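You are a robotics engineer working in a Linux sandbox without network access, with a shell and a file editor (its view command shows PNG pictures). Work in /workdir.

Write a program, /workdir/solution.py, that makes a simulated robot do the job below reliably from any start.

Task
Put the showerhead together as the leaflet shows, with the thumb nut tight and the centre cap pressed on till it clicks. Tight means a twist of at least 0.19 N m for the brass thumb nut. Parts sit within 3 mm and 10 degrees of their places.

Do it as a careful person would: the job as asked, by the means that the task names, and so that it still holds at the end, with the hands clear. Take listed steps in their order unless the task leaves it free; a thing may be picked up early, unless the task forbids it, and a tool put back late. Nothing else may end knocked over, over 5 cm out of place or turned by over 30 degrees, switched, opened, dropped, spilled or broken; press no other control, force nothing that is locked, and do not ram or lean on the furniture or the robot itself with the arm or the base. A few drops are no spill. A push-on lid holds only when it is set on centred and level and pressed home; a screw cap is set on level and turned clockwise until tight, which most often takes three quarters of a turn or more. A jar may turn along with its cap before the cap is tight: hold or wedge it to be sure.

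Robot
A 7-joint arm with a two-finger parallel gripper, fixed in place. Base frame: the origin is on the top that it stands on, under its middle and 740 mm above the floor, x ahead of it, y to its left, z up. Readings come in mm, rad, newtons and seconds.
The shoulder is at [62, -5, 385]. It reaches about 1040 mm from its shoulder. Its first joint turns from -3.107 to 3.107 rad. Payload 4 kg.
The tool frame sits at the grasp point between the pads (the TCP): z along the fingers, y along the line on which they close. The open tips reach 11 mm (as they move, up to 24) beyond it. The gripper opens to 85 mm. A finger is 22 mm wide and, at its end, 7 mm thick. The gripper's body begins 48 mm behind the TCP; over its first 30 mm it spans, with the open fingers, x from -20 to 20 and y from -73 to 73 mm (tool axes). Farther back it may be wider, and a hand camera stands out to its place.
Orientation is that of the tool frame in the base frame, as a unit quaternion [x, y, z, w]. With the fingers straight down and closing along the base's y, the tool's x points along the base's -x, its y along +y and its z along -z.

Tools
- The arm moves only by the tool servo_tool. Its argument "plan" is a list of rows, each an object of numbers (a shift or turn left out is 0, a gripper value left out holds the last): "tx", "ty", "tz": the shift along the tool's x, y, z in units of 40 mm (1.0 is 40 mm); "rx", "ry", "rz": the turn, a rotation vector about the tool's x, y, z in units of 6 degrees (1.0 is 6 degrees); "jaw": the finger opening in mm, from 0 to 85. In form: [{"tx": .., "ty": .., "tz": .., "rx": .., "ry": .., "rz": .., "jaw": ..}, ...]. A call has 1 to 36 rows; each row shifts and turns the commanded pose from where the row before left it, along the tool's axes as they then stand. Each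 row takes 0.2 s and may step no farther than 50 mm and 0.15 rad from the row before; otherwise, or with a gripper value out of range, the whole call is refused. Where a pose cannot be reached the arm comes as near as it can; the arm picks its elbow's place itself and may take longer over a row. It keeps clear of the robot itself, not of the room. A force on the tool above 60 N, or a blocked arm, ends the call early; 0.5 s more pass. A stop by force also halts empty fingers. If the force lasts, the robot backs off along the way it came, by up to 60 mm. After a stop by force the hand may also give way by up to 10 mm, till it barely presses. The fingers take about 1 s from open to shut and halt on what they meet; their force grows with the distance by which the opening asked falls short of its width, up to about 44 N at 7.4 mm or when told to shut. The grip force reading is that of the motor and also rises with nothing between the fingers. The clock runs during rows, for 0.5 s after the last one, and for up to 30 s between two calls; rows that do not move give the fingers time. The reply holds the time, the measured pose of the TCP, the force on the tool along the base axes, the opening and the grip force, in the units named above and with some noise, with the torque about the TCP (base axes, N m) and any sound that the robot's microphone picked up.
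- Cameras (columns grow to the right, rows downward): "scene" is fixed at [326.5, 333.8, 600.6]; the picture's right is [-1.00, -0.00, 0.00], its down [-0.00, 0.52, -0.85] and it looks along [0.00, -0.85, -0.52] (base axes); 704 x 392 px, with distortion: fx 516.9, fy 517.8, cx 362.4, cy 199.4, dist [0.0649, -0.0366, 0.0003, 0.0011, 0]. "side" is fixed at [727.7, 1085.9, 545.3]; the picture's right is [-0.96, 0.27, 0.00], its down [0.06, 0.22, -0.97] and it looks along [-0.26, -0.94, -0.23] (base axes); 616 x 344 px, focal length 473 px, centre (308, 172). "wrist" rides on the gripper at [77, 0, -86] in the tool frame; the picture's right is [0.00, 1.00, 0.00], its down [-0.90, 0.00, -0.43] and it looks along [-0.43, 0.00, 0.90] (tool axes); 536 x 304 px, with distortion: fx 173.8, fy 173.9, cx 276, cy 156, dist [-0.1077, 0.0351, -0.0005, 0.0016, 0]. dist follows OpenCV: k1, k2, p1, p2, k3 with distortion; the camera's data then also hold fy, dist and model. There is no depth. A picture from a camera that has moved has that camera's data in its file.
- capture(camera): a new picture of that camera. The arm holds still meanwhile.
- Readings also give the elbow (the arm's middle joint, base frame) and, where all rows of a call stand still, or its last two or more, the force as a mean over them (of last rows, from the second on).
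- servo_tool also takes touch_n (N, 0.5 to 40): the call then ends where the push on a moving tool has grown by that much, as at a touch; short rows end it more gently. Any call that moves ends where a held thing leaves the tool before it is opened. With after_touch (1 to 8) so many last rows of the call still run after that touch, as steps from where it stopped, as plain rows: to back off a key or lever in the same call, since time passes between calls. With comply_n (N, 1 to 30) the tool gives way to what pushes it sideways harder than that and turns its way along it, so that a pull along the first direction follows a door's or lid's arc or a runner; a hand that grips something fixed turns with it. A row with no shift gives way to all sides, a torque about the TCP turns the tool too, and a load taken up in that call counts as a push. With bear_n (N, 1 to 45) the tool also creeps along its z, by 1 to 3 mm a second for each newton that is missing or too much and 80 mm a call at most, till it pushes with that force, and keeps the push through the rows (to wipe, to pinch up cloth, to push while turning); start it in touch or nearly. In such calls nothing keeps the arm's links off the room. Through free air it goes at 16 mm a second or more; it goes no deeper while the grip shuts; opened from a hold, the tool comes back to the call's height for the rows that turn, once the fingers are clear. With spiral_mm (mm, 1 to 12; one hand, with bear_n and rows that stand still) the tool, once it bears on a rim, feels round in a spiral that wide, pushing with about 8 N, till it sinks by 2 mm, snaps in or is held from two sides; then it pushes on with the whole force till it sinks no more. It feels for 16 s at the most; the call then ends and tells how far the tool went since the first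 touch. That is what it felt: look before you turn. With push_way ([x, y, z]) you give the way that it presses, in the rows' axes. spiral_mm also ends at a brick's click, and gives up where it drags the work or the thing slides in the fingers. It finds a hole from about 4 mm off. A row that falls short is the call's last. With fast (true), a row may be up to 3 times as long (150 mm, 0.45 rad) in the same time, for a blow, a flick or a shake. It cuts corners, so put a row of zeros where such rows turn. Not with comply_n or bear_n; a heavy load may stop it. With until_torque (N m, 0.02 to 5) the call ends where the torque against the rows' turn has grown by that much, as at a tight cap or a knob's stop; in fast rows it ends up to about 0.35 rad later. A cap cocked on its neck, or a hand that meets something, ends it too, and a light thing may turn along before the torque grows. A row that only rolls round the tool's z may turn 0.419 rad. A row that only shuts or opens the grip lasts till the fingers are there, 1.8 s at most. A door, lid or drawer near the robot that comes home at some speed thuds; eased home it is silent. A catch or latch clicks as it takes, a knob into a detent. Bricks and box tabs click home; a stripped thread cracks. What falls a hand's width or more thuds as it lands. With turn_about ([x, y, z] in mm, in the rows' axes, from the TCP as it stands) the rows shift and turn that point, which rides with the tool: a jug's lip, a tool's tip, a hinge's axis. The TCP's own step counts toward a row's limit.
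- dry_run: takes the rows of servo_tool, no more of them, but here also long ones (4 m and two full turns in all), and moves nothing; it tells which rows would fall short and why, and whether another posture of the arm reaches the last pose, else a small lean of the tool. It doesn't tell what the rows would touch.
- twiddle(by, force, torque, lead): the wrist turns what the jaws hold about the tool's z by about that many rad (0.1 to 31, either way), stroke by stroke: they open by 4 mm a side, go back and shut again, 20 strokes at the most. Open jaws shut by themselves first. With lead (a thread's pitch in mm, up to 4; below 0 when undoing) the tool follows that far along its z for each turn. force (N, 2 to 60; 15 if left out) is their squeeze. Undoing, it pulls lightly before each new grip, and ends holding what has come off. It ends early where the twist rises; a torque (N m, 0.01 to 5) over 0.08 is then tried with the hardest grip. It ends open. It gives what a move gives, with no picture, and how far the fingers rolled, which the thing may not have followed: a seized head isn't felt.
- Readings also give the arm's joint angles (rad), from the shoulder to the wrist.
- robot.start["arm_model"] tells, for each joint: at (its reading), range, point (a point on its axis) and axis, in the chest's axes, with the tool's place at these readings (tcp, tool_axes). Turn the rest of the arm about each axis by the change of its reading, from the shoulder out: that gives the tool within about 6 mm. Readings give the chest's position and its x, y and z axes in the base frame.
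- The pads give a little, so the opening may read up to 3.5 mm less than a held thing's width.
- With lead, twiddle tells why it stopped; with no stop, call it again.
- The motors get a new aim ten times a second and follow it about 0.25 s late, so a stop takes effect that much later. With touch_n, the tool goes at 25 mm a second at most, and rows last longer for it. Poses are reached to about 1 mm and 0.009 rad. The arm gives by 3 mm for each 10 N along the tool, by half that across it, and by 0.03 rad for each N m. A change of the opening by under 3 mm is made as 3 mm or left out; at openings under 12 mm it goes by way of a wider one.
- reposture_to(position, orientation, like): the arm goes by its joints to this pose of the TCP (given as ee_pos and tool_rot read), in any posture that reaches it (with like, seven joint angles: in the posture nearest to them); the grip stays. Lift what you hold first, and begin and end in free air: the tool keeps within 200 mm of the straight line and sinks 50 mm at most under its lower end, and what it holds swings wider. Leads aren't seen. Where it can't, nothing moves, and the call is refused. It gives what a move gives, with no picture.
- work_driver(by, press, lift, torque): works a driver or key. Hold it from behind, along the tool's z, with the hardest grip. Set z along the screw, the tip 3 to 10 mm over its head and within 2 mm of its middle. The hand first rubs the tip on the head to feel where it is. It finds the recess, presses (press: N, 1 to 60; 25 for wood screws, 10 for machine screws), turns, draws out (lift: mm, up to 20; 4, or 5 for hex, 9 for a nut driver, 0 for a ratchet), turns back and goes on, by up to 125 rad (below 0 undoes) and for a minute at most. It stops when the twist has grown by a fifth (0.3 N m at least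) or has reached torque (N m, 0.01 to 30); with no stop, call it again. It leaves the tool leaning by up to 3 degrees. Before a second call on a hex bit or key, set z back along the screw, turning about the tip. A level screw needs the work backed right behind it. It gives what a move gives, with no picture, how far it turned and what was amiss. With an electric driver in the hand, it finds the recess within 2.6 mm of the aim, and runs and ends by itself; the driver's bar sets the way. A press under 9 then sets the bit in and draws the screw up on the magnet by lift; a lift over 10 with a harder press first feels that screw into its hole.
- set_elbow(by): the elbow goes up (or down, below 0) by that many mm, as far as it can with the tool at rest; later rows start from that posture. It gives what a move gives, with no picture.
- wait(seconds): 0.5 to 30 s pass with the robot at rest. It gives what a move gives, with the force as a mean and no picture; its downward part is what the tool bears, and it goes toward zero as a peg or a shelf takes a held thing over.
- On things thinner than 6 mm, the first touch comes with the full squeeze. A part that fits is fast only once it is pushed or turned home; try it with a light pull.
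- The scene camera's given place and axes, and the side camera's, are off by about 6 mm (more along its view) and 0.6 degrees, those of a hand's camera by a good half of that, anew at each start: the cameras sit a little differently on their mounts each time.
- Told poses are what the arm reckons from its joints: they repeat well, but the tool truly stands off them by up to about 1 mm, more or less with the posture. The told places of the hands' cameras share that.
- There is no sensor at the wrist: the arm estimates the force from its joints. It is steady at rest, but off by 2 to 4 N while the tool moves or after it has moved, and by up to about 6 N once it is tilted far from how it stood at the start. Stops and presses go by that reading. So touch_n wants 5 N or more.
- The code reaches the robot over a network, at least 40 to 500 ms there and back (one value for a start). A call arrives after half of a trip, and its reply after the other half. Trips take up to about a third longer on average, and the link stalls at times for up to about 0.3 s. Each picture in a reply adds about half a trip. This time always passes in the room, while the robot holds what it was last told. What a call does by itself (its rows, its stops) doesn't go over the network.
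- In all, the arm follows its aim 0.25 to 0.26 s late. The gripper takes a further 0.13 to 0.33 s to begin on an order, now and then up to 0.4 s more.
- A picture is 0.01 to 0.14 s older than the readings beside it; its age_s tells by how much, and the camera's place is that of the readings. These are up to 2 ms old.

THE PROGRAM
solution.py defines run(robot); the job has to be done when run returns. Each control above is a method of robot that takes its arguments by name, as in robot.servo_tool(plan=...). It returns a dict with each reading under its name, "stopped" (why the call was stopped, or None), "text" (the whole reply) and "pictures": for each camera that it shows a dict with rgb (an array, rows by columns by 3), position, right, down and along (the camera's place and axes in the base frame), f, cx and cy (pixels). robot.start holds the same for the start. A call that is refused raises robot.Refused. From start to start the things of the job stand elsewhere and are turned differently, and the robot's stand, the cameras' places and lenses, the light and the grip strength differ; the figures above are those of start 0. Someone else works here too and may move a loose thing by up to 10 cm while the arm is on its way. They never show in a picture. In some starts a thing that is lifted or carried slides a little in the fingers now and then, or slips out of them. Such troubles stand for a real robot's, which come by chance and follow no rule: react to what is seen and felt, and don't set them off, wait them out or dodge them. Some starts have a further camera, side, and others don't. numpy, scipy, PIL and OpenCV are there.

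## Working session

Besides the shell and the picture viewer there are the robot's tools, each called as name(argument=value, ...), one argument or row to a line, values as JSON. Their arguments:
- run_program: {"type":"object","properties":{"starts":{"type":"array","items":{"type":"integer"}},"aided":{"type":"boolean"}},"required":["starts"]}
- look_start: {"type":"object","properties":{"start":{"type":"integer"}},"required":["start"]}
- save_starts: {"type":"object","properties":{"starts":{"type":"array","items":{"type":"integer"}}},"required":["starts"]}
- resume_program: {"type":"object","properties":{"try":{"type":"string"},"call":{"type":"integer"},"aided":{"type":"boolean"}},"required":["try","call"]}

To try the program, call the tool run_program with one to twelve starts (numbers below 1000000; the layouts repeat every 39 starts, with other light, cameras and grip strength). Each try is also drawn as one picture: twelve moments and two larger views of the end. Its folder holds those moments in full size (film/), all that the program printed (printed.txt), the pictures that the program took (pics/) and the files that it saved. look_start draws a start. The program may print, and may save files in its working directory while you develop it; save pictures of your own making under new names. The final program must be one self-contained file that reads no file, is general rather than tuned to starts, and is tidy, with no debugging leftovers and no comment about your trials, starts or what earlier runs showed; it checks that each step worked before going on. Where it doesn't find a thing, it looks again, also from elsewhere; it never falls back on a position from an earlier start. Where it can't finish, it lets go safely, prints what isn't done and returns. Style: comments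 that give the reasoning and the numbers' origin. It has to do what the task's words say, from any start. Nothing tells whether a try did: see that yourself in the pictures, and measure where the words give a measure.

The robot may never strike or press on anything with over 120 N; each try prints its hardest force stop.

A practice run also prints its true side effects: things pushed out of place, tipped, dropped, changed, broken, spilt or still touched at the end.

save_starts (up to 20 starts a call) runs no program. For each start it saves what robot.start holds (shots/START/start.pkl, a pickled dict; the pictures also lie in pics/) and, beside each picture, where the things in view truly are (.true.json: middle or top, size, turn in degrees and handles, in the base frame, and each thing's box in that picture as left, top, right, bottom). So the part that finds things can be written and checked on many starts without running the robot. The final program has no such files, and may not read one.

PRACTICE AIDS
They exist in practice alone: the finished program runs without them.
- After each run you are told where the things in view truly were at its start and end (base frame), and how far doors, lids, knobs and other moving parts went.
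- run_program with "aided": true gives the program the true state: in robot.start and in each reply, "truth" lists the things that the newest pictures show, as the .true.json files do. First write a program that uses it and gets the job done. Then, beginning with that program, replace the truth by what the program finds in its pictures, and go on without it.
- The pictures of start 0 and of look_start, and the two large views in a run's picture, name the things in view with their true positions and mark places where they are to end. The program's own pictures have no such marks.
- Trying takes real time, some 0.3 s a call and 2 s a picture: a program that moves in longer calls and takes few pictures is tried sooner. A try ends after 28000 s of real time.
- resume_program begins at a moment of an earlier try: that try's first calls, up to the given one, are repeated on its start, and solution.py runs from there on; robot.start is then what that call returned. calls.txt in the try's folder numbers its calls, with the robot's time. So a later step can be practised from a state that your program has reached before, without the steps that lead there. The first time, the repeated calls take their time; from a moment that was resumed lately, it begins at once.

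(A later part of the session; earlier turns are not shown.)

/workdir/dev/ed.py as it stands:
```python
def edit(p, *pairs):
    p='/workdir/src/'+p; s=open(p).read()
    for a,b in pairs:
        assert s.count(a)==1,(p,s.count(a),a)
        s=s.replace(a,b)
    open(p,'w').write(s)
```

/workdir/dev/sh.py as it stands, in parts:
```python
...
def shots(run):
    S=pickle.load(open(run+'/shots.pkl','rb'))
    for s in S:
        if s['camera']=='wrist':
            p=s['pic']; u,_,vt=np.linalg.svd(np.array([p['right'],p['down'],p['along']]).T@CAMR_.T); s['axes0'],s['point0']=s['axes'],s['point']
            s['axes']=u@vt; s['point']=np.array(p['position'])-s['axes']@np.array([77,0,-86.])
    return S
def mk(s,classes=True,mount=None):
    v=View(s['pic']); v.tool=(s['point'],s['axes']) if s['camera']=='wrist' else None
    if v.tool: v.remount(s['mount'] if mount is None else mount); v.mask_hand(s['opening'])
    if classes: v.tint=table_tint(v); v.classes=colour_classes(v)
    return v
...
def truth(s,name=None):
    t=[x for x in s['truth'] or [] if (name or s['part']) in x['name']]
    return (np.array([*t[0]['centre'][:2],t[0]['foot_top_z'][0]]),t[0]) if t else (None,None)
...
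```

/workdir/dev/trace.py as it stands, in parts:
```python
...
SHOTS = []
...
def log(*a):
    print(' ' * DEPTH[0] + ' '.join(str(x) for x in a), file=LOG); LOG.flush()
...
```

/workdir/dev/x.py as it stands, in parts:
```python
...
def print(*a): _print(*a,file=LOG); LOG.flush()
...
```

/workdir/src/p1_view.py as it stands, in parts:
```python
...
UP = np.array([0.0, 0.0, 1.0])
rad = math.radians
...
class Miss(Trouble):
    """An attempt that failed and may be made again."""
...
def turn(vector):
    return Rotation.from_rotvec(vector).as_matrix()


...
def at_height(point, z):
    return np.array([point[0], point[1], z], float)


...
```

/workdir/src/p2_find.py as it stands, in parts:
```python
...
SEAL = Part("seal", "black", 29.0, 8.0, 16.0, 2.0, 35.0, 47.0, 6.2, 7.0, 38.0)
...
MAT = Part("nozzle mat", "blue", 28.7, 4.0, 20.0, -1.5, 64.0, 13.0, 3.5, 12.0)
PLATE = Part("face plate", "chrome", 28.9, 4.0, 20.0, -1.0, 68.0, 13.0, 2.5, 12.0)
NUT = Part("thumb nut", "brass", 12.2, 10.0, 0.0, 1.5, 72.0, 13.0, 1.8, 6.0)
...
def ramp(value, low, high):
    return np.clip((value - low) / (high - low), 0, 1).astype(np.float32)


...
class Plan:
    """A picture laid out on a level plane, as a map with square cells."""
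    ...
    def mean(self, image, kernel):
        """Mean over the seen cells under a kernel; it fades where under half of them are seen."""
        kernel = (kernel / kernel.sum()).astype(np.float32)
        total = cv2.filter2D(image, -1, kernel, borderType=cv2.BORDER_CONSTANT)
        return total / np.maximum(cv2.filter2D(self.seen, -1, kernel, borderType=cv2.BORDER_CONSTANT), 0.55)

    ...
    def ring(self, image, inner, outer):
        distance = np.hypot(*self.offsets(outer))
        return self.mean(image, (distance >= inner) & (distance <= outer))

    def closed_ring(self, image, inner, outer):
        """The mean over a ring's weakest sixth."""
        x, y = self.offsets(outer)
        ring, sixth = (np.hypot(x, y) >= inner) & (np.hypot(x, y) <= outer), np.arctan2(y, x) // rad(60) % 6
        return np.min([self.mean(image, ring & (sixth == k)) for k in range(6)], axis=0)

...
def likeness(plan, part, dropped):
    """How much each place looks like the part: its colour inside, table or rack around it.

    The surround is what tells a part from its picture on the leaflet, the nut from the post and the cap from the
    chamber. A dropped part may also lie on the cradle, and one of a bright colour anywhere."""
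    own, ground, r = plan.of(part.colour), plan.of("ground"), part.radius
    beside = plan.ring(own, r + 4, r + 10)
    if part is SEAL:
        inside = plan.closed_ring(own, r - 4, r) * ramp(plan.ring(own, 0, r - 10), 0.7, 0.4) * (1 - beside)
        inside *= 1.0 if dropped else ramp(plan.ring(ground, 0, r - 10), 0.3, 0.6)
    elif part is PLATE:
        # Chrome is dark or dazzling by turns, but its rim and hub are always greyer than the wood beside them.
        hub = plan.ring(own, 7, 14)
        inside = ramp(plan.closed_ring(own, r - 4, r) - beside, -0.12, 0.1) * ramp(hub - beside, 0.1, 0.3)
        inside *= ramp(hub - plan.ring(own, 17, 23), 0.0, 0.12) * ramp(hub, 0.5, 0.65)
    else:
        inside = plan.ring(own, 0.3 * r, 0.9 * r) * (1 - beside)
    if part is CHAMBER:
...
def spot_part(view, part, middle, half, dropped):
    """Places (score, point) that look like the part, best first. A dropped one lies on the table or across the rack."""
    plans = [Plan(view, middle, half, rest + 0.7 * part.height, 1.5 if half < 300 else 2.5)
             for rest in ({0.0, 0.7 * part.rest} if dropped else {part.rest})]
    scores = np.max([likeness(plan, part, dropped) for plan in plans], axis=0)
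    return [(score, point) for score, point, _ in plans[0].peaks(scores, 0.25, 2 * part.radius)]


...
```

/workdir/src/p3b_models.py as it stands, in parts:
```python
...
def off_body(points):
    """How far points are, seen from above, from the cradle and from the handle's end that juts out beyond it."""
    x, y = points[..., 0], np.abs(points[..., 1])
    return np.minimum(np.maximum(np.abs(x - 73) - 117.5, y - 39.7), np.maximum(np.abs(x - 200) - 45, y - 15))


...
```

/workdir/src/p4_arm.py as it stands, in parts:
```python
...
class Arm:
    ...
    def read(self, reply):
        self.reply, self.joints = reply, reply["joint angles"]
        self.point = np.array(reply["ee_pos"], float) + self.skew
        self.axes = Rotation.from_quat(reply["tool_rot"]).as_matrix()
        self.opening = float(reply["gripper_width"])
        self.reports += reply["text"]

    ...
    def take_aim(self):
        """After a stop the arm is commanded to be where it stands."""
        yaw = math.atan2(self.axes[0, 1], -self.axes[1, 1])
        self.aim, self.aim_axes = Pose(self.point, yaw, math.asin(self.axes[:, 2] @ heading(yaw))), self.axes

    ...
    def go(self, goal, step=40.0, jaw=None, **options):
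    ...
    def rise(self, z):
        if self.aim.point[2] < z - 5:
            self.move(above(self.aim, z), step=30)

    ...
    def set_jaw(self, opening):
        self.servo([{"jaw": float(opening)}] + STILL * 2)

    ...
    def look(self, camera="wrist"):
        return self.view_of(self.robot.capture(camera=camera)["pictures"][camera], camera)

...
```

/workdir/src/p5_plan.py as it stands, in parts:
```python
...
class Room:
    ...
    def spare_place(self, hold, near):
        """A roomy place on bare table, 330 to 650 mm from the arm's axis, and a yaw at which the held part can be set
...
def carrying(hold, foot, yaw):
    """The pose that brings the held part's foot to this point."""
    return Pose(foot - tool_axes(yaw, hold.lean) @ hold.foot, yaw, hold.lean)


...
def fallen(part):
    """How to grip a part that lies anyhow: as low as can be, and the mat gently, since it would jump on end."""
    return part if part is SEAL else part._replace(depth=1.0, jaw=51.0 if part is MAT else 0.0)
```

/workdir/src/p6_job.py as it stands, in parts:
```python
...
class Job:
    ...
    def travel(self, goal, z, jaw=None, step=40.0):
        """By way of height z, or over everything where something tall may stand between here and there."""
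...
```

```bash
cd /workdir && sed -n 331,800p src/p6_job.py
```

```text
    def clear_body(self, part, before):
        """Take the part off the body, if it lies there, and set it down on bare table. However a round part leans, its
        level diameter is the long axis of its outline, and the fingers close along that."""
        shape, openings = fallen(part), (free_opening(part), 16.0 if part is SEAL else 2 * part.radius)
        for _ in range(6):
            found = self.newcomer(part, before)
            if found is None:
                return True
            foot, way, stretch = found

            def crowded(pose):
                points = self.on_body(np.vstack([hand_points(pose, opening) for opening in openings]))
                on_limiter = (np.linalg.norm((points - SOCKET)[:, :2], axis=1) < 9) & (points[:, 2] < 50)
                return (2.0 * (in_body(points, stack_under(part)) | (on_limiter & (part is not LIMITER))).sum()
                        + 0.3 * np.linalg.norm((pose.point - foot)[:2])
                        + 60 * stretch * math.cos(pose.yaw - way) ** 2 * (part is not LIMITER))

            poses = [pose._replace(point=pose.point + aside * heading(pose.yaw))
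                     for pose in grips(shape, foot, YAWS[::2]) for aside in (0, -4, 4, -8, 8)]
            pose = self.choose_grip(shape, poses, crowded)
            with suppress(Miss):
                self.approach(shape, above(pose, OVER_POST))
                self.grip(shape, foot, pose, clear=OVER_POST - pose.point[2])
            self.put_down()
        return False

    # ---- Fitting it

    def seat_of(self, part):
        return at_height(self.origin + (SOCKET[0] * heading(self.yaw) if part is LIMITER else 0.0), part.seat)

    def placing_yaw(self):
        """Of the yaws that suit the held part, the reachable one that is easiest on the wrist."""
        hold = self.hold
        if hold.part is LIMITER:
            # The wide side of the grip goes towards the handle, as far as the wrist can turn.
            outward = azimuth(self.origin)
            return outward + np.clip(wrap(self.yaw + math.pi * (hold.lean > 0) - outward), -rad(168), rad(168))
        if hold.part is SEAL:
            # The fingers stand inside the ring, to either side of the limiter.
            yaws = self.yaw + np.radians([0, 180])
        elif hold.part in (MAT, PLATE):
            yaws = self.yaw - hold.quarter + np.radians([0, 90, 180, 270])
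        else:
            yaws = YAWS
        poses = [carrying(hold, self.seat_of(hold.part), yaw) for yaw in yaws]
        return min(poses, key=lambda pose: abs(wrist_turn(pose)) + 10 * (not reachable(pose))
                   + self.room.intrusion(pose) / 30).yaw

    def bring(self):
        """Carry the held part to just above the post."""
        pose = carrying(self.hold, at_height(self.seat_of(self.hold.part), POST_TOP + 10), self.placing_yaw())
        self.travel(pose, pose.point[2], step=30)

    def feel_down(self, seat, yaw, caught=None):
        """Lower the held part towards its seat. Where it catches, lift it a little and try beside that place; where it
        then goes further and catches again, begin anew from there. Returns how far above the seat it ends."""
        arm, hold = self.arm, self.hold
        for along, across, twist in HOPS[caught is not None:]:
            if twist and hold.part not in (MAT, PLATE):
                continue
            place = seat + turn(UP * yaw) @ [along, across, 0]
            pose = carrying(hold, place, yaw + rad(twist))
            if caught is not None:
                arm.go(raised(arm.aim, 2.0))
            arm.go(pose._replace(point=at_height(pose.point, arm.aim.point[2])))
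            if self.holding():
                # The rubber mat is a push fit on the post's square and takes about 10 N.
                arm.sink(raised(pose, -6), push=16.0 if hold.part is MAT else 8.0)
            if not self.holding():
                raise Miss(f"the {hold.part.name} slipped out")
            gap = (arm.point + arm.axes @ hold.foot - seat)[2]
            if gap < hold.part.near:
                return gap
            if caught is not None and gap < caught - 2:
                return self.feel_down(place, pose.yaw, gap)
            caught = gap if caught is None else caught
        return gap

    def lower(self):
        """Thread the held part down the post until it rests on its seat, and let it go."""
        part = self.hold.part
        seat = at_height(self.seat_of(part), THREAD_START if part is NUT else part.seat)
        gap = self.feel_down(seat, self.placing_yaw())
        if gap > part.slack:
            raise Miss(f"the {part.name} does not go down to its seat")
        if part is NUT and gap < -3:
            # The nut looks the same both ways, but only the right way up does it take the thread.
            self.top = -UP
            raise Miss("the thumb nut is upside down")
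        if part is CAP:
            self.arm.sink(raised(self.arm.aim, -16), push=22.0, step=2.0)
        self.release()

    def feel_top(self, part, push):
        """Press the part home with the finger tips; returns how far its top then stands above where it belongs. The
        limp seal may be only partly in its groove, so it is felt twice, crosswise."""
        arm, excesses = self.arm, []
        top = self.seat_of(part) + part.height * UP + (6.5 * heading(self.yaw) if part is LIMITER else 0.0)
        for way in self.yaw + np.radians([45, -45] if part is SEAL else [0]):
            pose = min((tips_at(top, yaw, 0.0, part.feel) for yaw in (way, way + math.pi)),
                       key=lambda pose: abs(wrap(pose.yaw - arm.aim.yaw)) + 10 * (not reachable(pose)))
            self.travel(above(pose, OVER_POST), OVER_POST, jaw=part.feel)
            arm.sink(raised(pose, -12), push)
            excesses.append(arm.point[2] - tip_reach(arm.opening) - top[2])
            arm.rise(OVER_POST + 5)
        return max(excesses, key=abs)

    def screw_down(self, undo_first):
        """Run the nut down its thread in slow strokes, which end where the twist has grown well over the 0.19 N m asked.

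        The twist that the arm reads wanders by nearly as much, so one stop proves nothing: the nut is tight when three
        strokes in a row stop at once. A weak grip slips at about 0.25 N m and so stops only now and then. There, three
        stops count that come well after the six turns that the thread takes."""
        arm, stroke, turned, prompt, late = self.arm, 3.6, 0.0, 0, 0
        pose = tips_at(at_height(self.origin, NUT.seat + 4), azimuth(self.origin) + stroke / 2, 0.0, 2 * NUT.radius)
        first = pose._replace(yaw=pose.yaw - stroke) if undo_first else pose
        self.travel(above(first, OVER_POST), OVER_POST, jaw=38)
        arm.sink(first)
        for number in range(-1 if undo_first else 0, 28):
            arm.set_jaw(0)
            if abs(arm.opening - 2 * NUT.radius) > 3:
                arm.set_jaw(38)
                raise Miss("the thumb nut is not on the post")
            if number < 0:
                arm.roll(-stroke)
                continue
            # A light push downwards makes the thread catch.
            arm.go(raised(arm.aim, -1.0))
            stopped = not arm.roll(stroke, step=0.1, until_torque=0.25 if turned < 50 else 0.2)
            angle = wrap(pose.yaw - arm.aim.yaw - stroke / 2) + stroke / 2
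            turned += angle
            prompt, late = prompt + 1 if angle < 0.8 else 0, late + (stopped and turned > 42)
            arm.set_jaw(38)
            if 3 in (prompt, late):
                break
            arm.roll(-angle)
            arm.move(pose)
        arm.rise(OVER_POST)
        return 3 in (prompt, late)

    def fit(self, part):
        """Put one part in its place, and make sure that it is there."""
        self.begin_part()
        # The cap snaps on at about 10 N.
        arm, on_head, excess, push = self.arm, False, 0.0, 25.0 if part is CAP else 10.0
        before = self.survey(self.origin, (-20, 3))
        for _ in range(ATTEMPTS):
            try:
                slipped = self.hold is not None and not self.holding()
                self.put_down()
                if not (on_head or slipped and self.seems_home(part, before)):
                    if self.astray and before and not self.clear_body(part, before):
                        before = None
                    self.fetch(part)
                    self.bring()
                    self.lower()
                tight = part is not NUT or self.screw_down(on_head and excess > HOME)
                excess = self.feel_top(part, push)
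                if excess > HOME:
                    self.feel_top(part, push + 8)
                    excess = self.feel_top(part, push)
                if abs(excess) < HOME and tight and (part is not CAP or arm.reported("snap", "click")):
                    return
                on_head, self.last_seen = part is NUT, [self.origin]
            except Miss:
                on_head = False
        raise Trouble(f"the {part.name} could not be fitted")


def run(robot):
    job, todo = Job(robot), list(PARTS)
    try:
        job.find_body()
        while todo:
            job.fit(todo[0])
            todo.pop(0)
        print("The showerhead is put together.")
    except (Trouble, robot.Refused) as trouble:
        print(f"Stopped: {trouble}. Not fitted: {', '.join(part.name for part in todo)}.")
    try:
        job.put_down()
    except (Trouble, robot.Refused) as trouble:
        print(f"The hand could not be withdrawn: {trouble}.")
```

```bash
cd /workdir && cat dev/t48.py && cat dev/x_rack.py && cat dev/x_drop2.py && cat dev/b.sh && cat dev/ed.py && cat dev/S.sh && cat dev/e.sh && ls runs | tail -30
```

```text
exec(open('/workdir/dev/sh.py').read())
ims=[]
for run,k0,name in (('048_start32',22,'seal'),('048_start24',12,'seal'),('048_start24',95,'face plate')):
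    S=shots('/workdir/runs/'+run); n=0
    for k in range(k0,len(S)):
        s=S[k]
        if s['part']!=name or s['stack'][-1]!='close_in': continue
        f,t=truth(s)
        if f is None: continue
        c=np.array(t['centre'],float); v=mk(s); p=partof(s)
        plan=Plan(v,c,50,c[2],0.5)
        print(run,k,c,t['tilt'],spot_part(v,p,c,100,True)[:1])
        ims+=[vis.gain(View.sample(v.rgb,plan.pixels)),np.uint8(np.dstack([plan.of(p.colour)*255,plan.of('ground')*120,plan.of('slate')*255]))]
        n+=1
        if n>=(1 if name=='seal' else 4): break
vis.save('/workdir/dev/o.png',vis.grid(ims,6))


# ---------------- practice: drop a part over the place it came from, again and again
import random
ATTEMPTS = 60
ST = dict(n=0, home=None, t=0)
class Done(Trouble): pass
def bring(self):
    part, arm = self.hold.part, self.arm
    arm.rise(120)
    arm.look(); t = [x for x in SHOTS[-1]['truth'] if part.name in x['name']]
    rack = [(x['centre'][:2], x['yaw']) for x in SHOTS[-1]['truth'] if 'peg' in x['name']]
    if t:
        f = np.array([*t[0]['centre'][:2], t[0]['foot_top_z'][0]])
        print(part.name[-4:], ST['n'], 'grips', len(self.tried), 'inhand', np.round((f - arm.point) @ arm.axes - self.hold.foot, 1), 'tilt', t[0]['tilt'], 'w', arm.opening, flush=True)
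    else: print(part.name[-4:], ST['n'], 'grips', len(self.tried), 'UNSEEN')
    if ST['home'] is None: ST['home'] = arm.point.copy()
    if ST['n'] >= TESTS.get(part, 0): raise Done('next')
    rng = random.Random(hash((round(self.origin[0]), PARTS.index(part), ST['n'], SEED))); ST['n'] += 1
    spot = at_height(ST['home'], 120) + rng.uniform(*RANGE) * heading(rng.uniform(0, 6.28))
    poses = [Pose(spot, azimuth(spot) + rad(y), l) for l in [self.hold.lean + rad(rng.uniform(-TILT, TILT))] + list(LEANS) for y in (rng.uniform(-90, 90), 0)]
    self.travel([p for p in poses if reachable(p)][0], 130, step=30)
    arm.set_jaw(24 if part is SEAL else 70 if part.radius > 28 else 2 * part.radius + 6)
    log('DROP', part.name, arm.point); self.tried = [arm.aim.yaw]
    arm.reports += 'left the tool'
    raise Miss('dropped on purpose')
Job.bring = bring
def _run(robot):
    job = Job(robot); job.find_body()
    for part in TESTS:
        ST.update(n=0, home=None)
        try: job.fit(part)
        except Done: job.put_down()
        except Trouble as e: print('TROUBLE', e); job.put_down()
SEED, TESTS, RANGE, TILT = 1, {SEAL: 3, MAT: 3, PLATE: 3}, (8, 40), 10


# ---------------- practice: let parts fall on purpose on their way
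import random
_bring = Job.bring
DROPS = {}
def bring(self):
    part, arm = self.hold.part, self.arm
    rng = random.Random(hash((round(self.origin[0]), PARTS.index(part), DROPS.get(part, 0), SEED)))
    if DROPS.get(part, 0) >= NDROP.get(part, 0): return _bring(self)
    DROPS[part] = DROPS.get(part, 0) + 1
    pose = carrying(self.hold, at_height(self.seat_of(part), POST_TOP + 10), self.placing_yaw())
    arm.rise(pose.point[2])
    share = max(0.0, rng.uniform(-0.4, 0.8))
    goal = arm.aim._replace(point=arm.aim.point + share * (pose.point - arm.aim.point))
    leaned = goal._replace(lean=goal.lean + rad(rng.uniform(-TILT, TILT)))
    self.travel(leaned if reachable(leaned) else goal, pose.point[2], step=30)
    arm.set_jaw(24 if part is SEAL else 2 * part.radius + 6)
    log('DROP', part.name, arm.point)
    arm.reports += 'left the tool'
    raise Miss('dropped on purpose')
Job.bring = bring
_fit = Job.fit
def fit(self, part):
    if PARTS.index(part) > PARTS.index(LAST): raise Trouble('enough')
    _fit(self, part)
Job.fit = fit
SEED, NDROP, LAST, TILT = 1, {SEAL: 1, MAT: 1, PLATE: 1, NUT: 2}, NUT, 15
cd /workdir; cat src/p*.py dev/trace.py "$@" > solution.py; python3 -c "import ast;ast.parse(open('solution.py').read())"; python3 -m pyflakes solution.py 2>/dev/null
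def edit(p, *pairs):
    p='/workdir/src/'+p; s=open(p).read()
    for a,b in pairs:
        assert s.count(a)==1,(p,s.count(a),a)
        s=s.replace(a,b)
    open(p,'w').write(s)
python3 /workdir/dev/s.py $1 | sed -E 's/ top[-+][01]\.[0-9]//g; s/G(-?[0-9]*) (1[3-6]|3[0-5])\.[0-9]/G\1/g; s/(flow|spray|nozzle|face|thumb|centre) //g; s/![a-z]* had fallen over!/FO/g; s/![a-z]* is not between fingers!/NB/g; s/![a-z]* sits askew in fingers!/ASK/g; s/![a-z]* is no longer where it was!/MOVED/g; s/ -?0\.[0-9]\b//g; s/( c)+ / c.. /g' | cut -c1-${2:-700}
# usage: e.sh run from-pattern nlines width: events only
sed -n "/$2/,\$p" /workdir/runs/$1/log.txt | grep -v "< spot\|placing_yaw\|put_down \$\|> release\|> lower\|> bring\|fit_part\|close_in\|> newcomer\|quarter\|> locate\|> feel_top" | grep -v "servo[0-9]* .* e[0-9]*   *\$" | sed -E "s/ +/ /g; s/\[ /[/g; s/F \[[^]]*\] Tz [-0-9.]* //; s/ J3 .* e[0-9]+//; s/; the commanded pose now lies[^]]*//; s/\{'touch_n': ([0-9]*).0\}/T\1/; s/stopped in row/row/" | head -${3:-60} | cut -c1-${4:-150}
040_start0
040_start21
040_start4
041_start4
042_start16
042_start17
042_start19
042_start20
042_start22
042_start23
042_start24
042_start26
042_start27
042_start28
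042_start29
042_start31
043_start12
043_start13
043_start14
043_start25
043_start32
043_start38
044_start13
045_start13
046_start13
047_start13
048_start12
048_start13
048_start24
048_start32
```

```bash
cd /workdir && cat dev/lib.py dev/sh.py dev/trace.py dev/t46.py
```

```text
import glob,sys,json,pickle,time
sys.path.insert(0,'/workdir/dev')
import vis
exec(''.join(open(f).read() for f in sorted(glob.glob('/workdir/src/p*.py'))))
np.set_printoptions(precision=2,suppress=True,linewidth=200)
CAMR_=np.array([[0,1,0],[-0.9024,0,-0.4311],[-0.4311,0,0.9024]]).T
def mkview(path,opening=85.,tint=None):
    p=vis.load(path)
    tool=None
    if 'wrist' in path:
        Rc=np.array([p['right'],p['down'],p['along']]).T; R=Rc@CAMR_.T; u,_,vt=np.linalg.svd(R); R=u@vt
        tool=(p['position']-R@np.array([77,0,-86.]),R)
    v=View(p); v.tool=tool
    if tool: v.mask_hand(opening)
    v.tint=table_tint(v) if tint is None else tint; v.classes=colour_classes(v)
    return v
exec(open('/workdir/dev/lib.py').read())
def shots(run):
    S=pickle.load(open(run+'/shots.pkl','rb'))
    for s in S:
        if s['camera']=='wrist':
            p=s['pic']; u,_,vt=np.linalg.svd(np.array([p['right'],p['down'],p['along']]).T@CAMR_.T); s['axes0'],s['point0']=s['axes'],s['point']
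            s['axes']=u@vt; s['point']=np.array(p['position'])-s['axes']@np.array([77,0,-86.])
    return S
def mk(s,classes=True,mount=None):
    v=View(s['pic']); v.tool=(s['point'],s['axes']) if s['camera']=='wrist' else None
    if v.tool: v.remount(s['mount'] if mount is None else mount); v.mask_hand(s['opening'])
    if classes: v.tint=table_tint(v); v.classes=colour_classes(v)
    return v
def partof(s): return [p for p in PARTS if p.name==s['part']][0]
def truth(s,name=None):
    t=[x for x in s['truth'] or [] if (name or s['part']) in x['name']]
    return (np.array([*t[0]['centre'][:2],t[0]['foot_top_z'][0]]),t[0]) if t else (None,None)
def draw(v,outs,o,A,h,size=340):
    px=v.project(o); x0,y0=px[0]-h,px[1]-h; k=size/(2*h)
    M=np.array([[k,0,-(x0)*k],[0,k,-(y0)*k]]); im=cv2.warpAffine(vis.gain(v.rgb),M,(size,size),flags=cv2.INTER_CUBIC)
    for ol in outs:
        if len(ol.points):
            for p in v.project(o+ol.points@A.T): cv2.circle(im,(int(round((p[0]-x0)*k)),int(round((p[1]-y0)*k))),1,(255,0,255),-1)
    return im


# ---------------- development tracing
import pickle, traceback, functools
np.set_printoptions(precision=2, suppress=True, linewidth=220)
LOG = open('log.txt', 'w')
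DEPTH = [0]
SHOTS = []
CTX = {'part': None, 'stack': [], 'job': None}
def log(*a):
    print(' ' * DEPTH[0] + ' '.join(str(x) for x in a), file=LOG); LOG.flush()
def brief(x):
    if isinstance(x, Part): return x.name
    if isinstance(x, View): return 'view'
    if isinstance(x, Pose): return f'P({x.point},{math.degrees(wrap(x.yaw)):.0f},{math.degrees(x.lean):.0f})'
    if isinstance(x, Fit): return f'Fit({x.values},{x.share:.2f},{x.error:.2f})'
    if isinstance(x, (list, tuple)): return '[' + ','.join(brief(y) for y in x[:6]) + ']'
    if isinstance(x, (float, np.floating)): return f'{x:.2f}'
    if callable(x): return 'fn'
    return str(x)
def traced(f, name, args=True):
    @functools.wraps(f)
    def g(*a, **k):
        shown = [x for x in a if not isinstance(x, (Job, Arm))]
        if name == 'fit': CTX['part'] = a[1]
        if isinstance(a[0], Job): CTX['job'] = a[0]
        if args: log('>', name, *map(brief, shown), k or '')
        DEPTH[0] += 1; CTX['stack'].append(name)
        try:
            r = f(*a, **k)
        except Exception as e:
            DEPTH[0] -= 1; CTX['stack'].pop(); log('! ', name, repr(e)); raise
        DEPTH[0] -= 1; CTX['stack'].pop()
        if r is not None: log('<', name, brief(r))
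        return r
    return g
for n, f in list(vars(Job).items()):
    if callable(f) and n not in ('__init__', 'guesses', 'on_body', 'approach', 'seat_of', 'look_at', 'holding', 'survey', 'look_down', 'travel'):
        setattr(Job, n, traced(f, n, n not in ('spot', 'choose_grip', 'placing_yaw')))
for n in ('fit_part', 'quarter_heading'):
    globals()[n] = traced(globals()[n], n, False)
class Spy:
    def __init__(s, r): s.r = r; s.start = r.start; s.Refused = r.Refused; s.n = 0; s.last = r.start
    def __getattr__(s, name):
        def call(**k):
            l = getattr(s.r, name)(**k); s.n += 1
            if name == 'capture':
                job, part = CTX['job'], CTX['part']
                t = [x for x in l.get('truth') or [] if part and part.name in x['name']]
                pic = l['pictures'][k['camera']]
                SHOTS.append(dict(call=s.n, camera=k['camera'], part=part and part.name, stack=list(CTX['stack']), truth=l.get('truth'),
                    pic={a: b for a, b in pic.items()}, point=job.arm.point, axes=job.arm.axes, opening=job.arm.opening, mount=job.arm.mount,
                    origin=job.origin, yaw=job.yaw, hold=job.hold and (job.hold.foot, job.hold.foot, job.hold.lean)))
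                msg = ''
                if t:
                    t = t[0]; foot = np.array([*t['centre'][:2], t['foot_top_z'][0]])
                    msg = f"truth {foot} yaw {t['yaw']} tilt {t['tilt']}" + (f' inhand {(foot - job.arm.point) @ job.arm.axes - job.hold.foot} skew {job.arm.skew}' if job.hold else '')
                log(f'#{s.n} shot{len(SHOTS) - 1}', k['camera'], msg)
            elif 'ee_pos' in l:
                s.last = l; job = CTX['job']
                extra = [x for x in l['text'].split('\n') if x.split(':')[0] not in ('time', 'ee_pos', 'tool_rot', 'wrist_force', 'wrist_torque', 'gripper_width', 'gripper_force', 'joint angles', 'elbow', "joints allow a turn about the tool's z of", 'chest position', 'chest axes', 'mean force')]
                o = {a: b for a, b in k.items() if a not in ('plan', 'push_way', 'position', 'orientation', 'like')}; extra = [x.replace('; the commanded pose is now the measured one', '; c=m').replace('the force on the tool changed by as much as was asked', 'touch') for x in extra]
                log(f"#{s.n} t{l['time']:.0f} {name[:5]}{len(k.get('plan', []))}", np.array(l['ee_pos']) + (CTX['job'].arm.skew if CTX['job'] else 0), 'F', np.array(l['wrist_force']), 'Tz', l['wrist_torque'][2], 'w', l['gripper_width'], 'g', l['gripper_force'], f"J3 {l['joint angles'][2]:.2f} J7 {l['joint angles'][6]:.2f} e{l['elbow'][2]:.0f}", o or '', extra or '', f'foot {(np.array(l["ee_pos"]) + job.arm.skew + job.arm.axes @ job.hold.foot)[2]:.1f}' if job and job.hold and 'touch_n' in k else '')
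            return l
        return call
_run = run
def run(robot):
    try:
        spy = Spy(robot); _run(spy)
        if CTX['job'].origin is not None:
            job = CTX['job']; job.look_at(job.origin + 60 * UP, LOW, (-20, 3)); log('END', job.origin, job.yaw, job.arm.mount, job.arm.skew)
    except Exception:
        log(traceback.format_exc()); raise
    finally:
        pickle.dump(SHOTS, open('shots.pkl', 'wb'))
import sys
exec(open('/workdir/dev/sh.py').read())
# crops of the part in chosen shots: run:shot[,shot]
ims=[]
for a in sys.argv[1:]:
    run,ks=a.split(':'); S=shots('/workdir/runs/'+run)
    for k in map(int,ks.split(',')):
        s=S[k]; v=mk(s,False); f,t=truth(s)
        if f is None: print(run,k,'unseen'); continue
        c=np.array(t['centre'],float); d=np.linalg.norm(c-v.position)
        print(run,k,s['stack'][1:],f,t['tilt'])
        ims.append(draw(v,[],c,np.eye(3),int(75*v.focal[0]/d),240))
vis.save('/workdir/dev/o.png',vis.grid(ims,5))
```

```bash
cd /workdir && python3 - <<'E'
exec(open('dev/ed.py').read())
edit('p2_find.py',
('''    def closed_ring(self, image, inner, outer):
        """The mean over a ring's weakest sixth."""''','''    def closed_ring(self, image, inner, outer, gaps=0):
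        """The mean over a ring's weakest sixth, not counting so many gaps."""'''),
('''        return np.min([self.mean(image, ring & (sixth == k)) for k in range(6)], axis=0)''',
 '''        return np.sort([self.mean(image, ring & (sixth == k)) for k in range(6)], axis=0)[gaps]'''),
('''        inside = plan.closed_ring(own, r - 4, r) * ramp(plan.ring(own, 0, r - 10), 0.7, 0.4) * (1 - beside)
''','''        # Fallen across the rack, it is lost here and there against the shadows.
        inside = plan.closed_ring(own, r - 4, r, GAPS * dropped) * ramp(plan.ring(own, 0, r - 10), 0.7, 0.4) * (1 - beside)
'''))
E
cat > dev/t49.py <<'E'
exec(open('/workdir/dev/sh.py').read())
import collections
res=collections.defaultdict(list)
for run in sorted(glob.glob('/workdir/runs/04[2378]_*')):
    try: S=shots(run)
    except Exception: continue
    for k,s in enumerate(S):
        if s['camera']!='wrist' or s['origin'] is None or s['stack'][-1] not in ('close_in','locate'): continue
        f,t=truth(s,'seal')
        if s['part']!='seal' and k%4: continue
        v=mk(s); low=s['point'][2]<200
        mid=at_height(v.position,0)
        lf=[x for x in s['truth'] if 'leaflet' in x['name']] if s['truth'] else []
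        for G in (0,1,2):
            GAPS=G
            found=spot_part(v,SEAL,mid,150 if low else 290,True)
            found=[(sc,p) for sc,p in found if off_body((p-s['origin'])@turn(UP*s['yaw']))>0]
            good=[sc for sc,p in found if f is not None and np.linalg.norm((p-f)[:2])<25]
            bad=[(round(sc,2),p[:2].round()) for sc,p in found if f is None or np.linalg.norm((p-f)[:2])>=25]
            if s['part']=='seal' and f is not None and np.linalg.norm((f-s['origin'])[:2])>60 and np.linalg.norm((f-mid)[:2])<(80 if low else 250):
                res[low,G].append(max(good,default=0))
                if G==0: g0=max(good,default=0)
                if g0<0.45 : print(run[-11:],k,'low' if low else 'high',G,'true',round(max(good,default=0),2),t['tilt'])
            if bad and bad[0][0]>0.3: print('   FALSE',run[-11:],k,'low' if low else 'high',G,bad[:2], lf and lf[0]['centre'])
for k,v in res.items(): print(k,len(v),np.percentile(v,[0,5,10,25,50]))
E
time python3 dev/t49.py 2>&1 | tail -90
```

```text
Traceback (most recent call last):
  File "/workdir/dev/t49.py", line 8, in <module>
    if s['camera']!='wrist' or s['origin'] is None or s['stack'][-1] not in ('close_in','locate'): continue
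                                                      ~~~~~~~~~~^^^^
IndexError: list index out of range
real	0m7.189s
user	0m7.228s
sys	0m0.204s
```

```bash
cd /workdir && sed -i "s/s\['stack'\]\[-1\] not in/(s['stack'] or [0])[-1] not in/" dev/t49.py && time python3 dev/t49.py 2>&1 | tail -120
```

```text
042_start17 13 low 0 true 0.36 0
042_start17 13 low 1 true 0.69 0
042_start17 13 low 2 true 0.75 0
   FALSE 042_start19 8 high 2 [(0.38, array([ 377., -543.])), (0.32, array([ 419., -606.]))] []
042_start24 13 low 0 true 0.4 0
042_start24 13 low 1 true 0.48 0
042_start24 13 low 2 true 0.84 0
043_start12 22 high 0 true 0 9
043_start12 22 high 1 true 0 9
043_start12 22 high 2 true 0 9
043_start12 29 high 0 true 0.44 0
043_start12 29 high 1 true 0.46 0
043_start12 29 high 2 true 0.58 0
043_start13 13 low 0 true 0.4 0
043_start13 13 low 1 true 0.8 0
043_start13 13 low 2 true 0.93 0
043_start13 18 low 0 true 0.42 0
043_start13 18 low 1 true 0.7 0
043_start13 18 low 2 true 0.93 0
   FALSE 043_start25 18 high 0 [(0.46, array([-175., -431.]))] []
   FALSE 043_start25 18 high 1 [(0.52, array([-177., -431.]))] []
   FALSE 043_start25 18 high 2 [(0.56, array([-177., -433.]))] []
   FALSE 043_start25 19 low 0 [(0.72, array([-176., -433.]))] []
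   FALSE 043_start25 19 low 1 [(0.79, array([-176., -433.]))] []
   FALSE 043_start25 19 low 2 [(0.79, array([-176., -433.]))] []
043_start32 18 low 0 true 0.32 13
043_start32 18 low 1 true 0.56 13
043_start32 18 low 2 true 0.91 13
043_start32 22 low 0 true 0.28 13
043_start32 22 low 1 true 0.55 13
043_start32 22 low 2 true 0.91 13
043_start32 26 low 0 true 0.35 13
043_start32 26 low 1 true 0.6 13
043_start32 26 low 2 true 0.9 13
043_start32 28 low 0 true 0.33 13
043_start32 28 low 1 true 0.59 13
043_start32 28 low 2 true 0.89 13
043_start32 33 low 0 true 0.29 13
043_start32 33 low 1 true 0.53 13
043_start32 33 low 2 true 0.86 13
048_start12 25 high 0 true 0.39 0
048_start12 25 high 1 true 0.49 0
048_start12 25 high 2 true 0.66 0
   FALSE 048_start12 25 high 2 [(0.31, array([ 89., -62.]))] []
048_start12 34 low 0 true 0.39 11
048_start12 34 low 1 true 0.71 11
048_start12 34 low 2 true 0.92 11
048_start12 36 low 0 true 0.43 11
048_start12 36 low 1 true 0.71 11
048_start12 36 low 2 true 0.91 11
048_start13 9 low 0 true 0.44 0
048_start13 9 low 1 true 0.82 0
048_start13 9 low 2 true 0.92 0
048_start13 17 high 0 true 0.35 0
048_start13 17 high 1 true 0.51 0
048_start13 17 high 2 true 0.54 0
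048_start13 24 low 0 true 0.44 0
048_start13 24 low 1 true 0.71 0
048_start13 24 low 2 true 0.83 0
048_start13 30 low 0 true 0.43 12
048_start13 30 low 1 true 0.66 12
048_start13 30 low 2 true 0.93 12
048_start13 36 high 0 true 0.34 0
048_start13 36 high 1 true 0.5 0
048_start13 36 high 2 true 0.53 0
   FALSE 048_start13 48 low 2 [(0.43, array([221., 360.]))] [486.0, 557.0, 133.0]
048_start24 9 low 0 true 0.36 0
048_start24 9 low 1 true 0.5 0
048_start24 9 low 2 true 0.89 0
048_start24 15 low 0 true 0 11
048_start24 15 low 1 true 0.52 11
048_start24 15 low 2 true 0.82 11
048_start24 19 low 0 true 0 11
048_start24 19 low 1 true 0.44 11
048_start24 19 low 2 true 0.79 11
048_start24 23 low 0 true 0 11
048_start24 23 low 1 true 0.47 11
048_start24 23 low 2 true 0.8 11
048_start24 25 low 0 true 0 11
048_start24 25 low 1 true 0.58 11
048_start24 25 low 2 true 0.78 11
048_start24 30 low 0 true 0.36 11
048_start24 30 low 1 true 0.65 11
048_start24 30 low 2 true 0.76 11
048_start32 25 low 0 true 0 169
048_start32 25 low 1 true 0.3 169
048_start32 25 low 2 true 0.74 169
048_start32 30 low 0 true 0 169
048_start32 30 low 1 true 0.27 169
048_start32 30 low 2 true 0.71 169
048_start32 31 high 0 true 0.45 169
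048_start32 31 high 1 true 0.8 169
048_start32 31 high 2 true 0.85 169
048_start32 32 low 0 true 0 169
048_start32 32 low 1 true 0.31 169
048_start32 32 low 2 true 0.68 169
048_start32 36 low 0 true 0 169
048_start32 36 low 1 true 0.32 169
048_start32 36 low 2 true 0.68 169
048_start32 38 low 0 true 0 169
048_start32 38 low 1 true 0.31 169
048_start32 38 low 2 true 0.68 169
048_start32 39 high 0 true 0 169
048_start32 39 high 1 true 0 169
048_start32 39 high 2 true 0.87 169
   FALSE 048_start32 47 high 2 [(0.33, array([  44., -540.]))] []
(np.False_, 0) 57 [0.   0.35 0.45 0.61 0.74]
(np.False_, 1) 57 [0.   0.48 0.55 0.7  0.8 ]
(np.False_, 2) 57 [0.   0.57 0.66 0.81 0.86]
(np.True_, 0) 57 [0.   0.   0.   0.36 0.51]
(np.True_, 1) 57 [0.27 0.31 0.46 0.57 0.71]
(np.True_, 2) 57 [0.68 0.7  0.75 0.82 0.88]
real	3m26.802s
user	3m14.754s
sys	0m5.317s
```

```bash
cd /workdir && cat > dev/t50.py <<'E'
exec(open('/workdir/dev/sh.py').read())
import collections
res=collections.defaultdict(list)
for run in sorted(glob.glob('/workdir/runs/0[234]*_*')):
    try: S=shots(run)
    except Exception: continue
    n=0
    for k,s in enumerate(S):
        if s['camera']!='wrist' or s['origin'] is None or (s['stack'] or [0])[-1] not in ('close_in','locate') or s['part']!='seal': continue
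        f,t=truth(s,'seal')
        if f is None or t['tilt']>2 or abs(f[2]-16)>1: continue
        n+=1
        if n>2: break
        v=mk(s); low=s['point'][2]<200
        mid=at_height(v.position,0)
        if np.linalg.norm((f-mid)[:2])>(80 if low else 250): continue
        for G in (0,1,2):
            _c=Plan.closed_ring
            Plan.closed_ring=lambda self,im,a,b,g=0:_c(self,im,a,b,G)
            GAPS=0
            found=spot_part(v,SEAL,mid,150 if low else 290,False)
            Plan.closed_ring=_c
            found=[(sc,p) for sc,p in found if off_body((p-s['origin'])@turn(UP*s['yaw']))>0]
            good=[(sc,np.linalg.norm((p-f)[:2])) for sc,p in found if np.linalg.norm((p-f)[:2])<25]
            bad=[(round(sc,2),p[:2].round()) for sc,p in found if np.linalg.norm((p-f)[:2])>=25]
            res[low,G].append(max(good,default=(0,0)))
            if bad: print('   FALSE',run[-11:],k,'low' if low else 'high',G,bad[:2],good)
for k,v in res.items(): v=np.array(v); print(k,len(v),np.percentile(v[:,0],[0,5,10,25,50]),np.percentile(v[:,1],[50,90,100]))
E
time python3 dev/t50.py 2>&1 | tail -50
```

```text
   FALSE /020_start0 15 high 2 [(0.35, array([ 279., -408.]))] [(0.8957810401916504, np.float64(0.9816526403533762))]
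   FALSE 023_start13 13 low 2 [(0.27, array([465., 250.]))] [(0.7905683517456055, np.float64(0.6380868678773436))]
   FALSE 032_start13 11 low 2 [(0.26, array([466., 250.]))] [(0.8406760692596436, np.float64(1.1582805727037784))]
   FALSE /037_start0 22 high 2 [(0.32, array([ 279., -406.]))] [(0.8782426118850708, np.float64(0.9333249404986625))]
   FALSE /037_start0 23 low 2 [(0.37, array([ 279., -404.]))] [(0.7937402725219727, np.float64(0.9715747531625453))]
   FALSE /039_start0 12 high 2 [(0.26, array([ 279., -404.]))] [(0.814836859703064, np.float64(1.3344723158270773))]
   FALSE /039_start0 13 low 2 [(0.37, array([ 279., -405.]))] [(0.8172860145568848, np.float64(0.21561107582699926))]
   FALSE /040_start0 12 high 2 [(0.31, array([ 279., -404.]))] [(0.8497107625007629, np.float64(1.6511112845165028))]
   FALSE /040_start0 13 low 2 [(0.37, array([ 279., -403.]))] [(0.8523523807525635, np.float64(0.4473867384781918))]
   FALSE 043_start13 13 low 2 [(0.26, array([467., 250.]))] [(0.8473698496818542, np.float64(0.992815605655938))]
   FALSE 048_start13 9 low 2 [(0.27, array([466., 249.]))] [(0.8053441643714905, np.float64(1.175006515504279))]
(np.False_, 0) 60 [0.5  0.53 0.59 0.64 0.69] [1.72 2.66 3.66]
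(np.False_, 1) 60 [0.53 0.59 0.65 0.69 0.76] [1.26 2.3  3.67]
(np.False_, 2) 60 [0.56 0.66 0.71 0.76 0.81] [1.32 3.45 4.52]
(np.True_, 0) 60 [0.33 0.4  0.44 0.5  0.53] [1.76 2.68 3.7 ]
(np.True_, 1) 60 [0.45 0.53 0.54 0.62 0.66] [1.52 2.42 3.87]
(np.True_, 2) 60 [0.72 0.73 0.74 0.76 0.79] [1.2  2.38 3.04]
real	0m48.474s
user	0m40.615s
sys	0m2.289s
```

```bash
cd /workdir && for r in 048_start12 048_start13 048_start24 048_start32 047_start13; do echo == $r; grep -A7 "> grip nozzle mat" runs/$r/log.txt | grep "servo3" | sed -E 's/.* w ([0-9.]+) g ([0-9.]+).*/\1(\2)/' | tr '\n' ' '; echo; cat runs/$r/printed.txt | head -20; done
```

```text
== 048_start12
58.0(42.5) 58.0(41.5) 58.0(42.1) 70.4(0.0) 52.8(8.4) 61.2(0.1) 71.2(0.1) 51.1(1.4) 51.1(0.1) 71.2(0.0) 51.1(5.7) 50.8(4.0) 27.6(38.2) 27.6(37.6) 52.8(3.8) 52.8(4.6) 27.6(38.8) 27.6(39.1) 51.6(2.9) 50.8(0.3) 26.8(42.8) 26.4(42.3) 26.4(43.2) 
seal 0 grips 1 inhand [ 1.  -0.4 -0.2] tilt 0 w 38.4
seal 1 grips 10 inhand [ 0.9 -0.2  0.4] tilt 2 w 38.4
seal 2 grips 2 inhand [-1.9  0.7  4.9] tilt 5 w 38.4
seal 3 grips 2 inhand [ 0.4 -0.1  1.9] tilt 4 w 38.8
 mat 0 grips 1 inhand [ 1.3  1.1 -0.2] tilt 1 w 58.0
 mat 1 grips 5 inhand [ 0.7 -0.7 -0.1] tilt 0 w 27.6
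 mat 2 grips 3 inhand [ 1.2 -0.1  0.3] tilt 1 w 27.6
 mat 3 grips 3 inhand [ 1.6 -1.   0.3] tilt 0 w 26.4
late 0 grips 1 inhand [0.9 1.  0.3] tilt 0 w 57.6
late 1 grips 2 inhand [-8.2  1.6 10.2] tilt 19 w 57.2
late 2 grips 3 inhand [ 0.6  0.  -0.2] tilt 0 w 57.2
late 3 grips 3 inhand [ 0.6 -0.1  0.4] tilt 0 w 56.8
== 048_start13
58.0(20.2) 58.0(20.7) 58.0(21.0) 70.4(0.0) 54.4(7.3) 52.8(2.5) 53.6(4.1) 53.2(2.7) 55.2(10.0) 55.2(11.0) 52.8(3.1) 55.2(10.5) 52.8(3.2) 67.2(0.0) 70.4(0.1) 53.6(3.6) 53.2(2.7) 70.4(0.2) 55.2(10.5) 50.8(3.7) 53.2(5.9) 71.2(0.1) 52.0(5.3) 67.6(0.0) 67.6(0.1) 57.6(16.2) 57.6(15.7) 53.2(5.1) 53.2(3.0) 70.4(0.1) 57.2(15.9) 57.2(15.6) 70.4(0.1) 58.0(17.3) 58.0(17.3) 70.4(0.0) 56.8(14.5) 56.8(14.2) 70.4(0.0) 58.0(18.4) 58.0(15.9) 57.2(16.3) 57.2(15.8) 70.4(0.1) 58.0(17.9) 58.0(18.4) 71.2(0.1) 57.6(15.8) 57.6(16.3) 57.6(16.1) 57.6(16.7) 70.8(0.1) 58.0(16.3) 58.0(15.9) 71.2(0.1) 57.2(15.5) 57.2(16.5) 58.0(18.3) 58.0(18.0) 56.8(14.3) 56.8(14.1) 70.4(0.2) 58.0(18.3) 58.0(18.3) 70.0(0.0) 57.2(15.6) 57.2(16.5) 58.0(16.3) 58.0(15.8) 57.6(16.1) 57.6(16.6) 57.6(15.9) 57.6(16.0) 58.0(18.3) 58.0(18.2) 57.2(15.8) 57.2(16.2) 58.0(18.0) 58.0(18.1) 70.0(0.1) 57.6(15.8) 57.6(16.0) 70.4(0.2) 57.6(16.4) 57.6(15.9) 57.6(16.5) 57.6(16.3) 57.6(16.7) 57.6(16.4) 70.8(0.0) 58.0(17.5) 58.0(17.9) 71.2(0.0) 57.2(15.9) 57.2(16.1) 70.4(0.1) 58.0(18.3) 58.0(18.0) 57.2(15.6) 57.2(15.9) 58.0(18.1) 58.0(18.1) 57.2(16.0) 57.2(16.7) 70.4(0.1) 57.6(16.2) 57.6(16.2) 71.2(0.0) 57.6(16.5) 57.6(15.8) 70.8(0.2) 57.6(16.5) 57.6(16.7) 70.8(0.1) 57.6(16.1) 57.6(16.6) 57.2(16.5) 57.2(16.1) 58.0(18.1) 58.0(15.8) 56.8(14.5) 56.8(14.6) 58.0(18.2) 58.0(18.2) 57.2(16.3) 57.2(15.8) 70.4(0.0) 58.0(18.4) 58.0(18.5) 57.6(16.0) 57.6(16.3) 57.6(16.0) 57.6(16.2) 70.8(0.0) 57.6(16.1) 57.6(16.0) 71.2(0.1) 57.6(16.9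) 57.6(16.3) 58.0(18.0) 58.0(17.6) 57.6(16.8) 57.6(16.0) 70.4(0.0) 57.6(16.1) 57.6(16.0) 70.8(0.1) 57.6(15.7) 57.6(16.2) 
seal 0 grips 1 inhand [-0.2  0.1  0. ] tilt 2 w 39.2
seal 1 grips 3 inhand [0.9 1.4 0.7] tilt 2 w 38.0
seal 2 grips 2 inhand [-0.7 -2.1  1. ] tilt 1 w 38.8
seal 3 grips 3 inhand [ 0.5  0.5 -0.4] tilt 2 w 39.2
 mat 0 grips 1 inhand [ 0.1 -0.1 -0.4] tilt 0 w 58.0
TROUBLE the nozzle mat could not be fitted
late 0 grips 3 UNSEEN
late 1 grips 2 UNSEEN
late 2 grips 2 UNSEEN
late 3 grips 2 UNSEEN
== 048_start24
57.7(39.5) 57.7(39.3) 57.7(39.4) 37.2(31.9) 37.2(32.2) 37.2(32.2) 70.8(0.1) 50.4(5.4) 67.5(0.0) 67.5(0.0) 70.3(0.1) 51.5(0.6) 51.2(0.0) 70.3(0.1) 52.9(3.7) 52.9(2.9) 71.1(0.0) 52.9(4.0) 52.4(4.1) 70.8(0.1) 52.4(3.9) 52.4(3.4) 52.4(4.2) 52.4(3.7) 0.0(32.5) 54.0(0.1) 54.0(0.0) 54.0(0.0) 0.0(29.7) 54.3(0.0) 54.3(0.0) 54.3(0.0) 28.8(33.5) 28.3(33.5) 28.3(33.3) 62.7(3.5) 72.8(0.0) 72.8(0.1) 70.3(0.1) 50.7(8.2) 28.8(36.5) 28.3(35.7) 28.3(35.8) 
seal 0 grips 1 inhand [ 1.2 -0.3  0.1] tilt 1 w 39.2
TROUBLE the seal was not found
 mat 0 grips 1 inhand [ 0.5 -1.5  0.4] tilt 1 w 57.7
 mat 1 grips 2 inhand [ 1.7 -0.6 -0.1] tilt 5 w 37.2
 mat 2 grips 10 inhand [ 0.3 -1.2 -0.1] tilt 0 w 28.3
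 mat 3 grips 4 inhand [ 2.1  1.3 -0.3] tilt 1 w 28.3
late 0 grips 1 inhand [ 0.1 -0.7  0.2] tilt 0 w 57.7
TROUBLE the face plate was not found
== 048_start32
57.3(22.0) 57.3(21.1) 57.3(21.4) 51.5(0.7) 51.2(0.0) 51.5(0.4) 51.2(0.1) 53.1(4.7) 52.8(3.2) 32.0(19.6) 31.7(17.6) 52.8(4.6) 52.5(3.3) 32.0(18.8) 32.0(18.9) 32.0(19.2) 70.7(0.0) 54.4(5.6) 50.9(13.2) 71.0(0.1) 53.8(4.2) 53.1(4.5) 32.0(18.6) 31.7(18.5) 31.7(18.3) 
seal 0 grips 1 inhand [ 0.2 -1.  -0.1] tilt 2 w 40.0
seal 1 grips 4 inhand [ 0.2 -0.7 -0.4] tilt 179 w 39.0
TROUBLE the seal was not found
 mat 0 grips 1 inhand [ 0.7 -0.7  0.3] tilt 1 w 57.3
 mat 1 grips 5 inhand [ 0.4 -0.1  0.1] tilt 0 w 31.7
 mat 2 grips 3 inhand [ 1.2 -0.1  0.1] tilt 0 w 32.0
 mat 3 grips 5 inhand [0.5 0.4 0.3] tilt 0 w 31.7
late 0 grips 1 inhand [ 0.6 -0.6 -0.2] tilt 1 w 57.9
late 1 grips 3 inhand [-0.5 -0.5  0.3] tilt 0 w 57.9
late 2 grips 2 inhand [ 0.3 -1.5  2.2] tilt 9 w 57.0
late 3 grips 7 inhand [1.  0.3 0. ] tilt 0 w 57.6
== 047_start13

touch 52 45 4.2
touch 48 45 4.4
-45 4.8 0 tips 4.2 7.0 w 32.4 19.0 then 31.6 [396. 117.  17.] 1 -156.0 -156.0
-45 5.8 0 tips 5.9 7.0 w 32.4 20.1 then 31.6 [396. 116.  19.] 0 -156.0 -156.0
-45 0.8 0 tips -0.1 5.5 w 39.6 17.2 then 32.0 [396. 116.  14.] 0 -156.0 -156.0
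-35 4.8 0 tips 4.5 6.2 w 35.2 16.6 then 33.6 [396. 115.  19.] 0 -156.0 -155.0
```

```bash
cd /workdir && python3 - <<'E'
exec(open('dev/ed.py').read())
edit('p2_find.py',
('''        # Fallen across the rack, it is lost here and there against the shadows.
        inside = plan.closed_ring(own, r - 4, r, GAPS * dropped) * ramp(plan.ring(own, 0, r - 10), 0.7, 0.4) * (1 - beside)
        inside *= 1.0 if dropped else ramp(plan.ring(ground, 0, r - 10), 0.3, 0.6)
''','''        # The black ring is lost here and there against the rack and its shadows, more so when it has fallen across it.
        inside = plan.closed_ring(own, r - 4, r, gaps=1 + dropped) * ramp(plan.ring(own, 0, r - 10), 0.7, 0.4)
        inside *= (1 - beside) * (1.0 if dropped else ramp(plan.ring(ground, 0, r - 10), 0.3, 0.6))
'''))
edit('p5_plan.py',
('''    """How to grip a part that lies anyhow: as low as can be, and the mat gently, since it would jump on end."""
    return part if part is SEAL else part._replace(depth=1.0, jaw=51.0 if part is MAT else 0.0)''',
'''    """How to grip a part that lies anyhow: as low as can be. Fingers that shut fully would stand a flat one on end."""
    return part if part is SEAL else part._replace(depth=1.0, jaw=51.0 if part in (MAT, PLATE) else 0.0)'''))
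E
cat > dev/x_flip.py <<'E'


# ---------------- practice: let parts fall upside down on bare table
import random
_bring = Job.bring
DROPS = {}
def bring(self):
    part, arm = self.hold.part, self.arm
    if part not in FLIP: return _bring(self)
    if DROPS.get(part):
        arm.rise(120); arm.look(); t = [x for x in SHOTS[-1]['truth'] if part.name in x['name']]
        print(part.name, 'grips', len(self.tried), 'tilt', t and t[0]['tilt'], flush=True)
        return _bring(self)
    DROPS[part] = 1
    place, yaw = self.room.spare_place(self.hold, arm.point)
    self.travel(carrying(self.hold, at_height(place, 200), yaw), 200)
    start = arm.aim
    arm.go(start._replace(lean=start.lean + rad(FLIP[part]), point=at_height(start.point, 215)))
    arm.set_jaw(2 * part.radius + 10)
    arm.go(start); arm.take_aim()
    log('DROP', part.name, arm.point)
    arm.reports += 'left the tool'
    raise Miss('dropped on purpose')
Job.bring = bring
FLIP = {MAT: 120, NUT: 120}
E
sh dev/b.sh dev/x_flip.py
```

```text
(no output)
```

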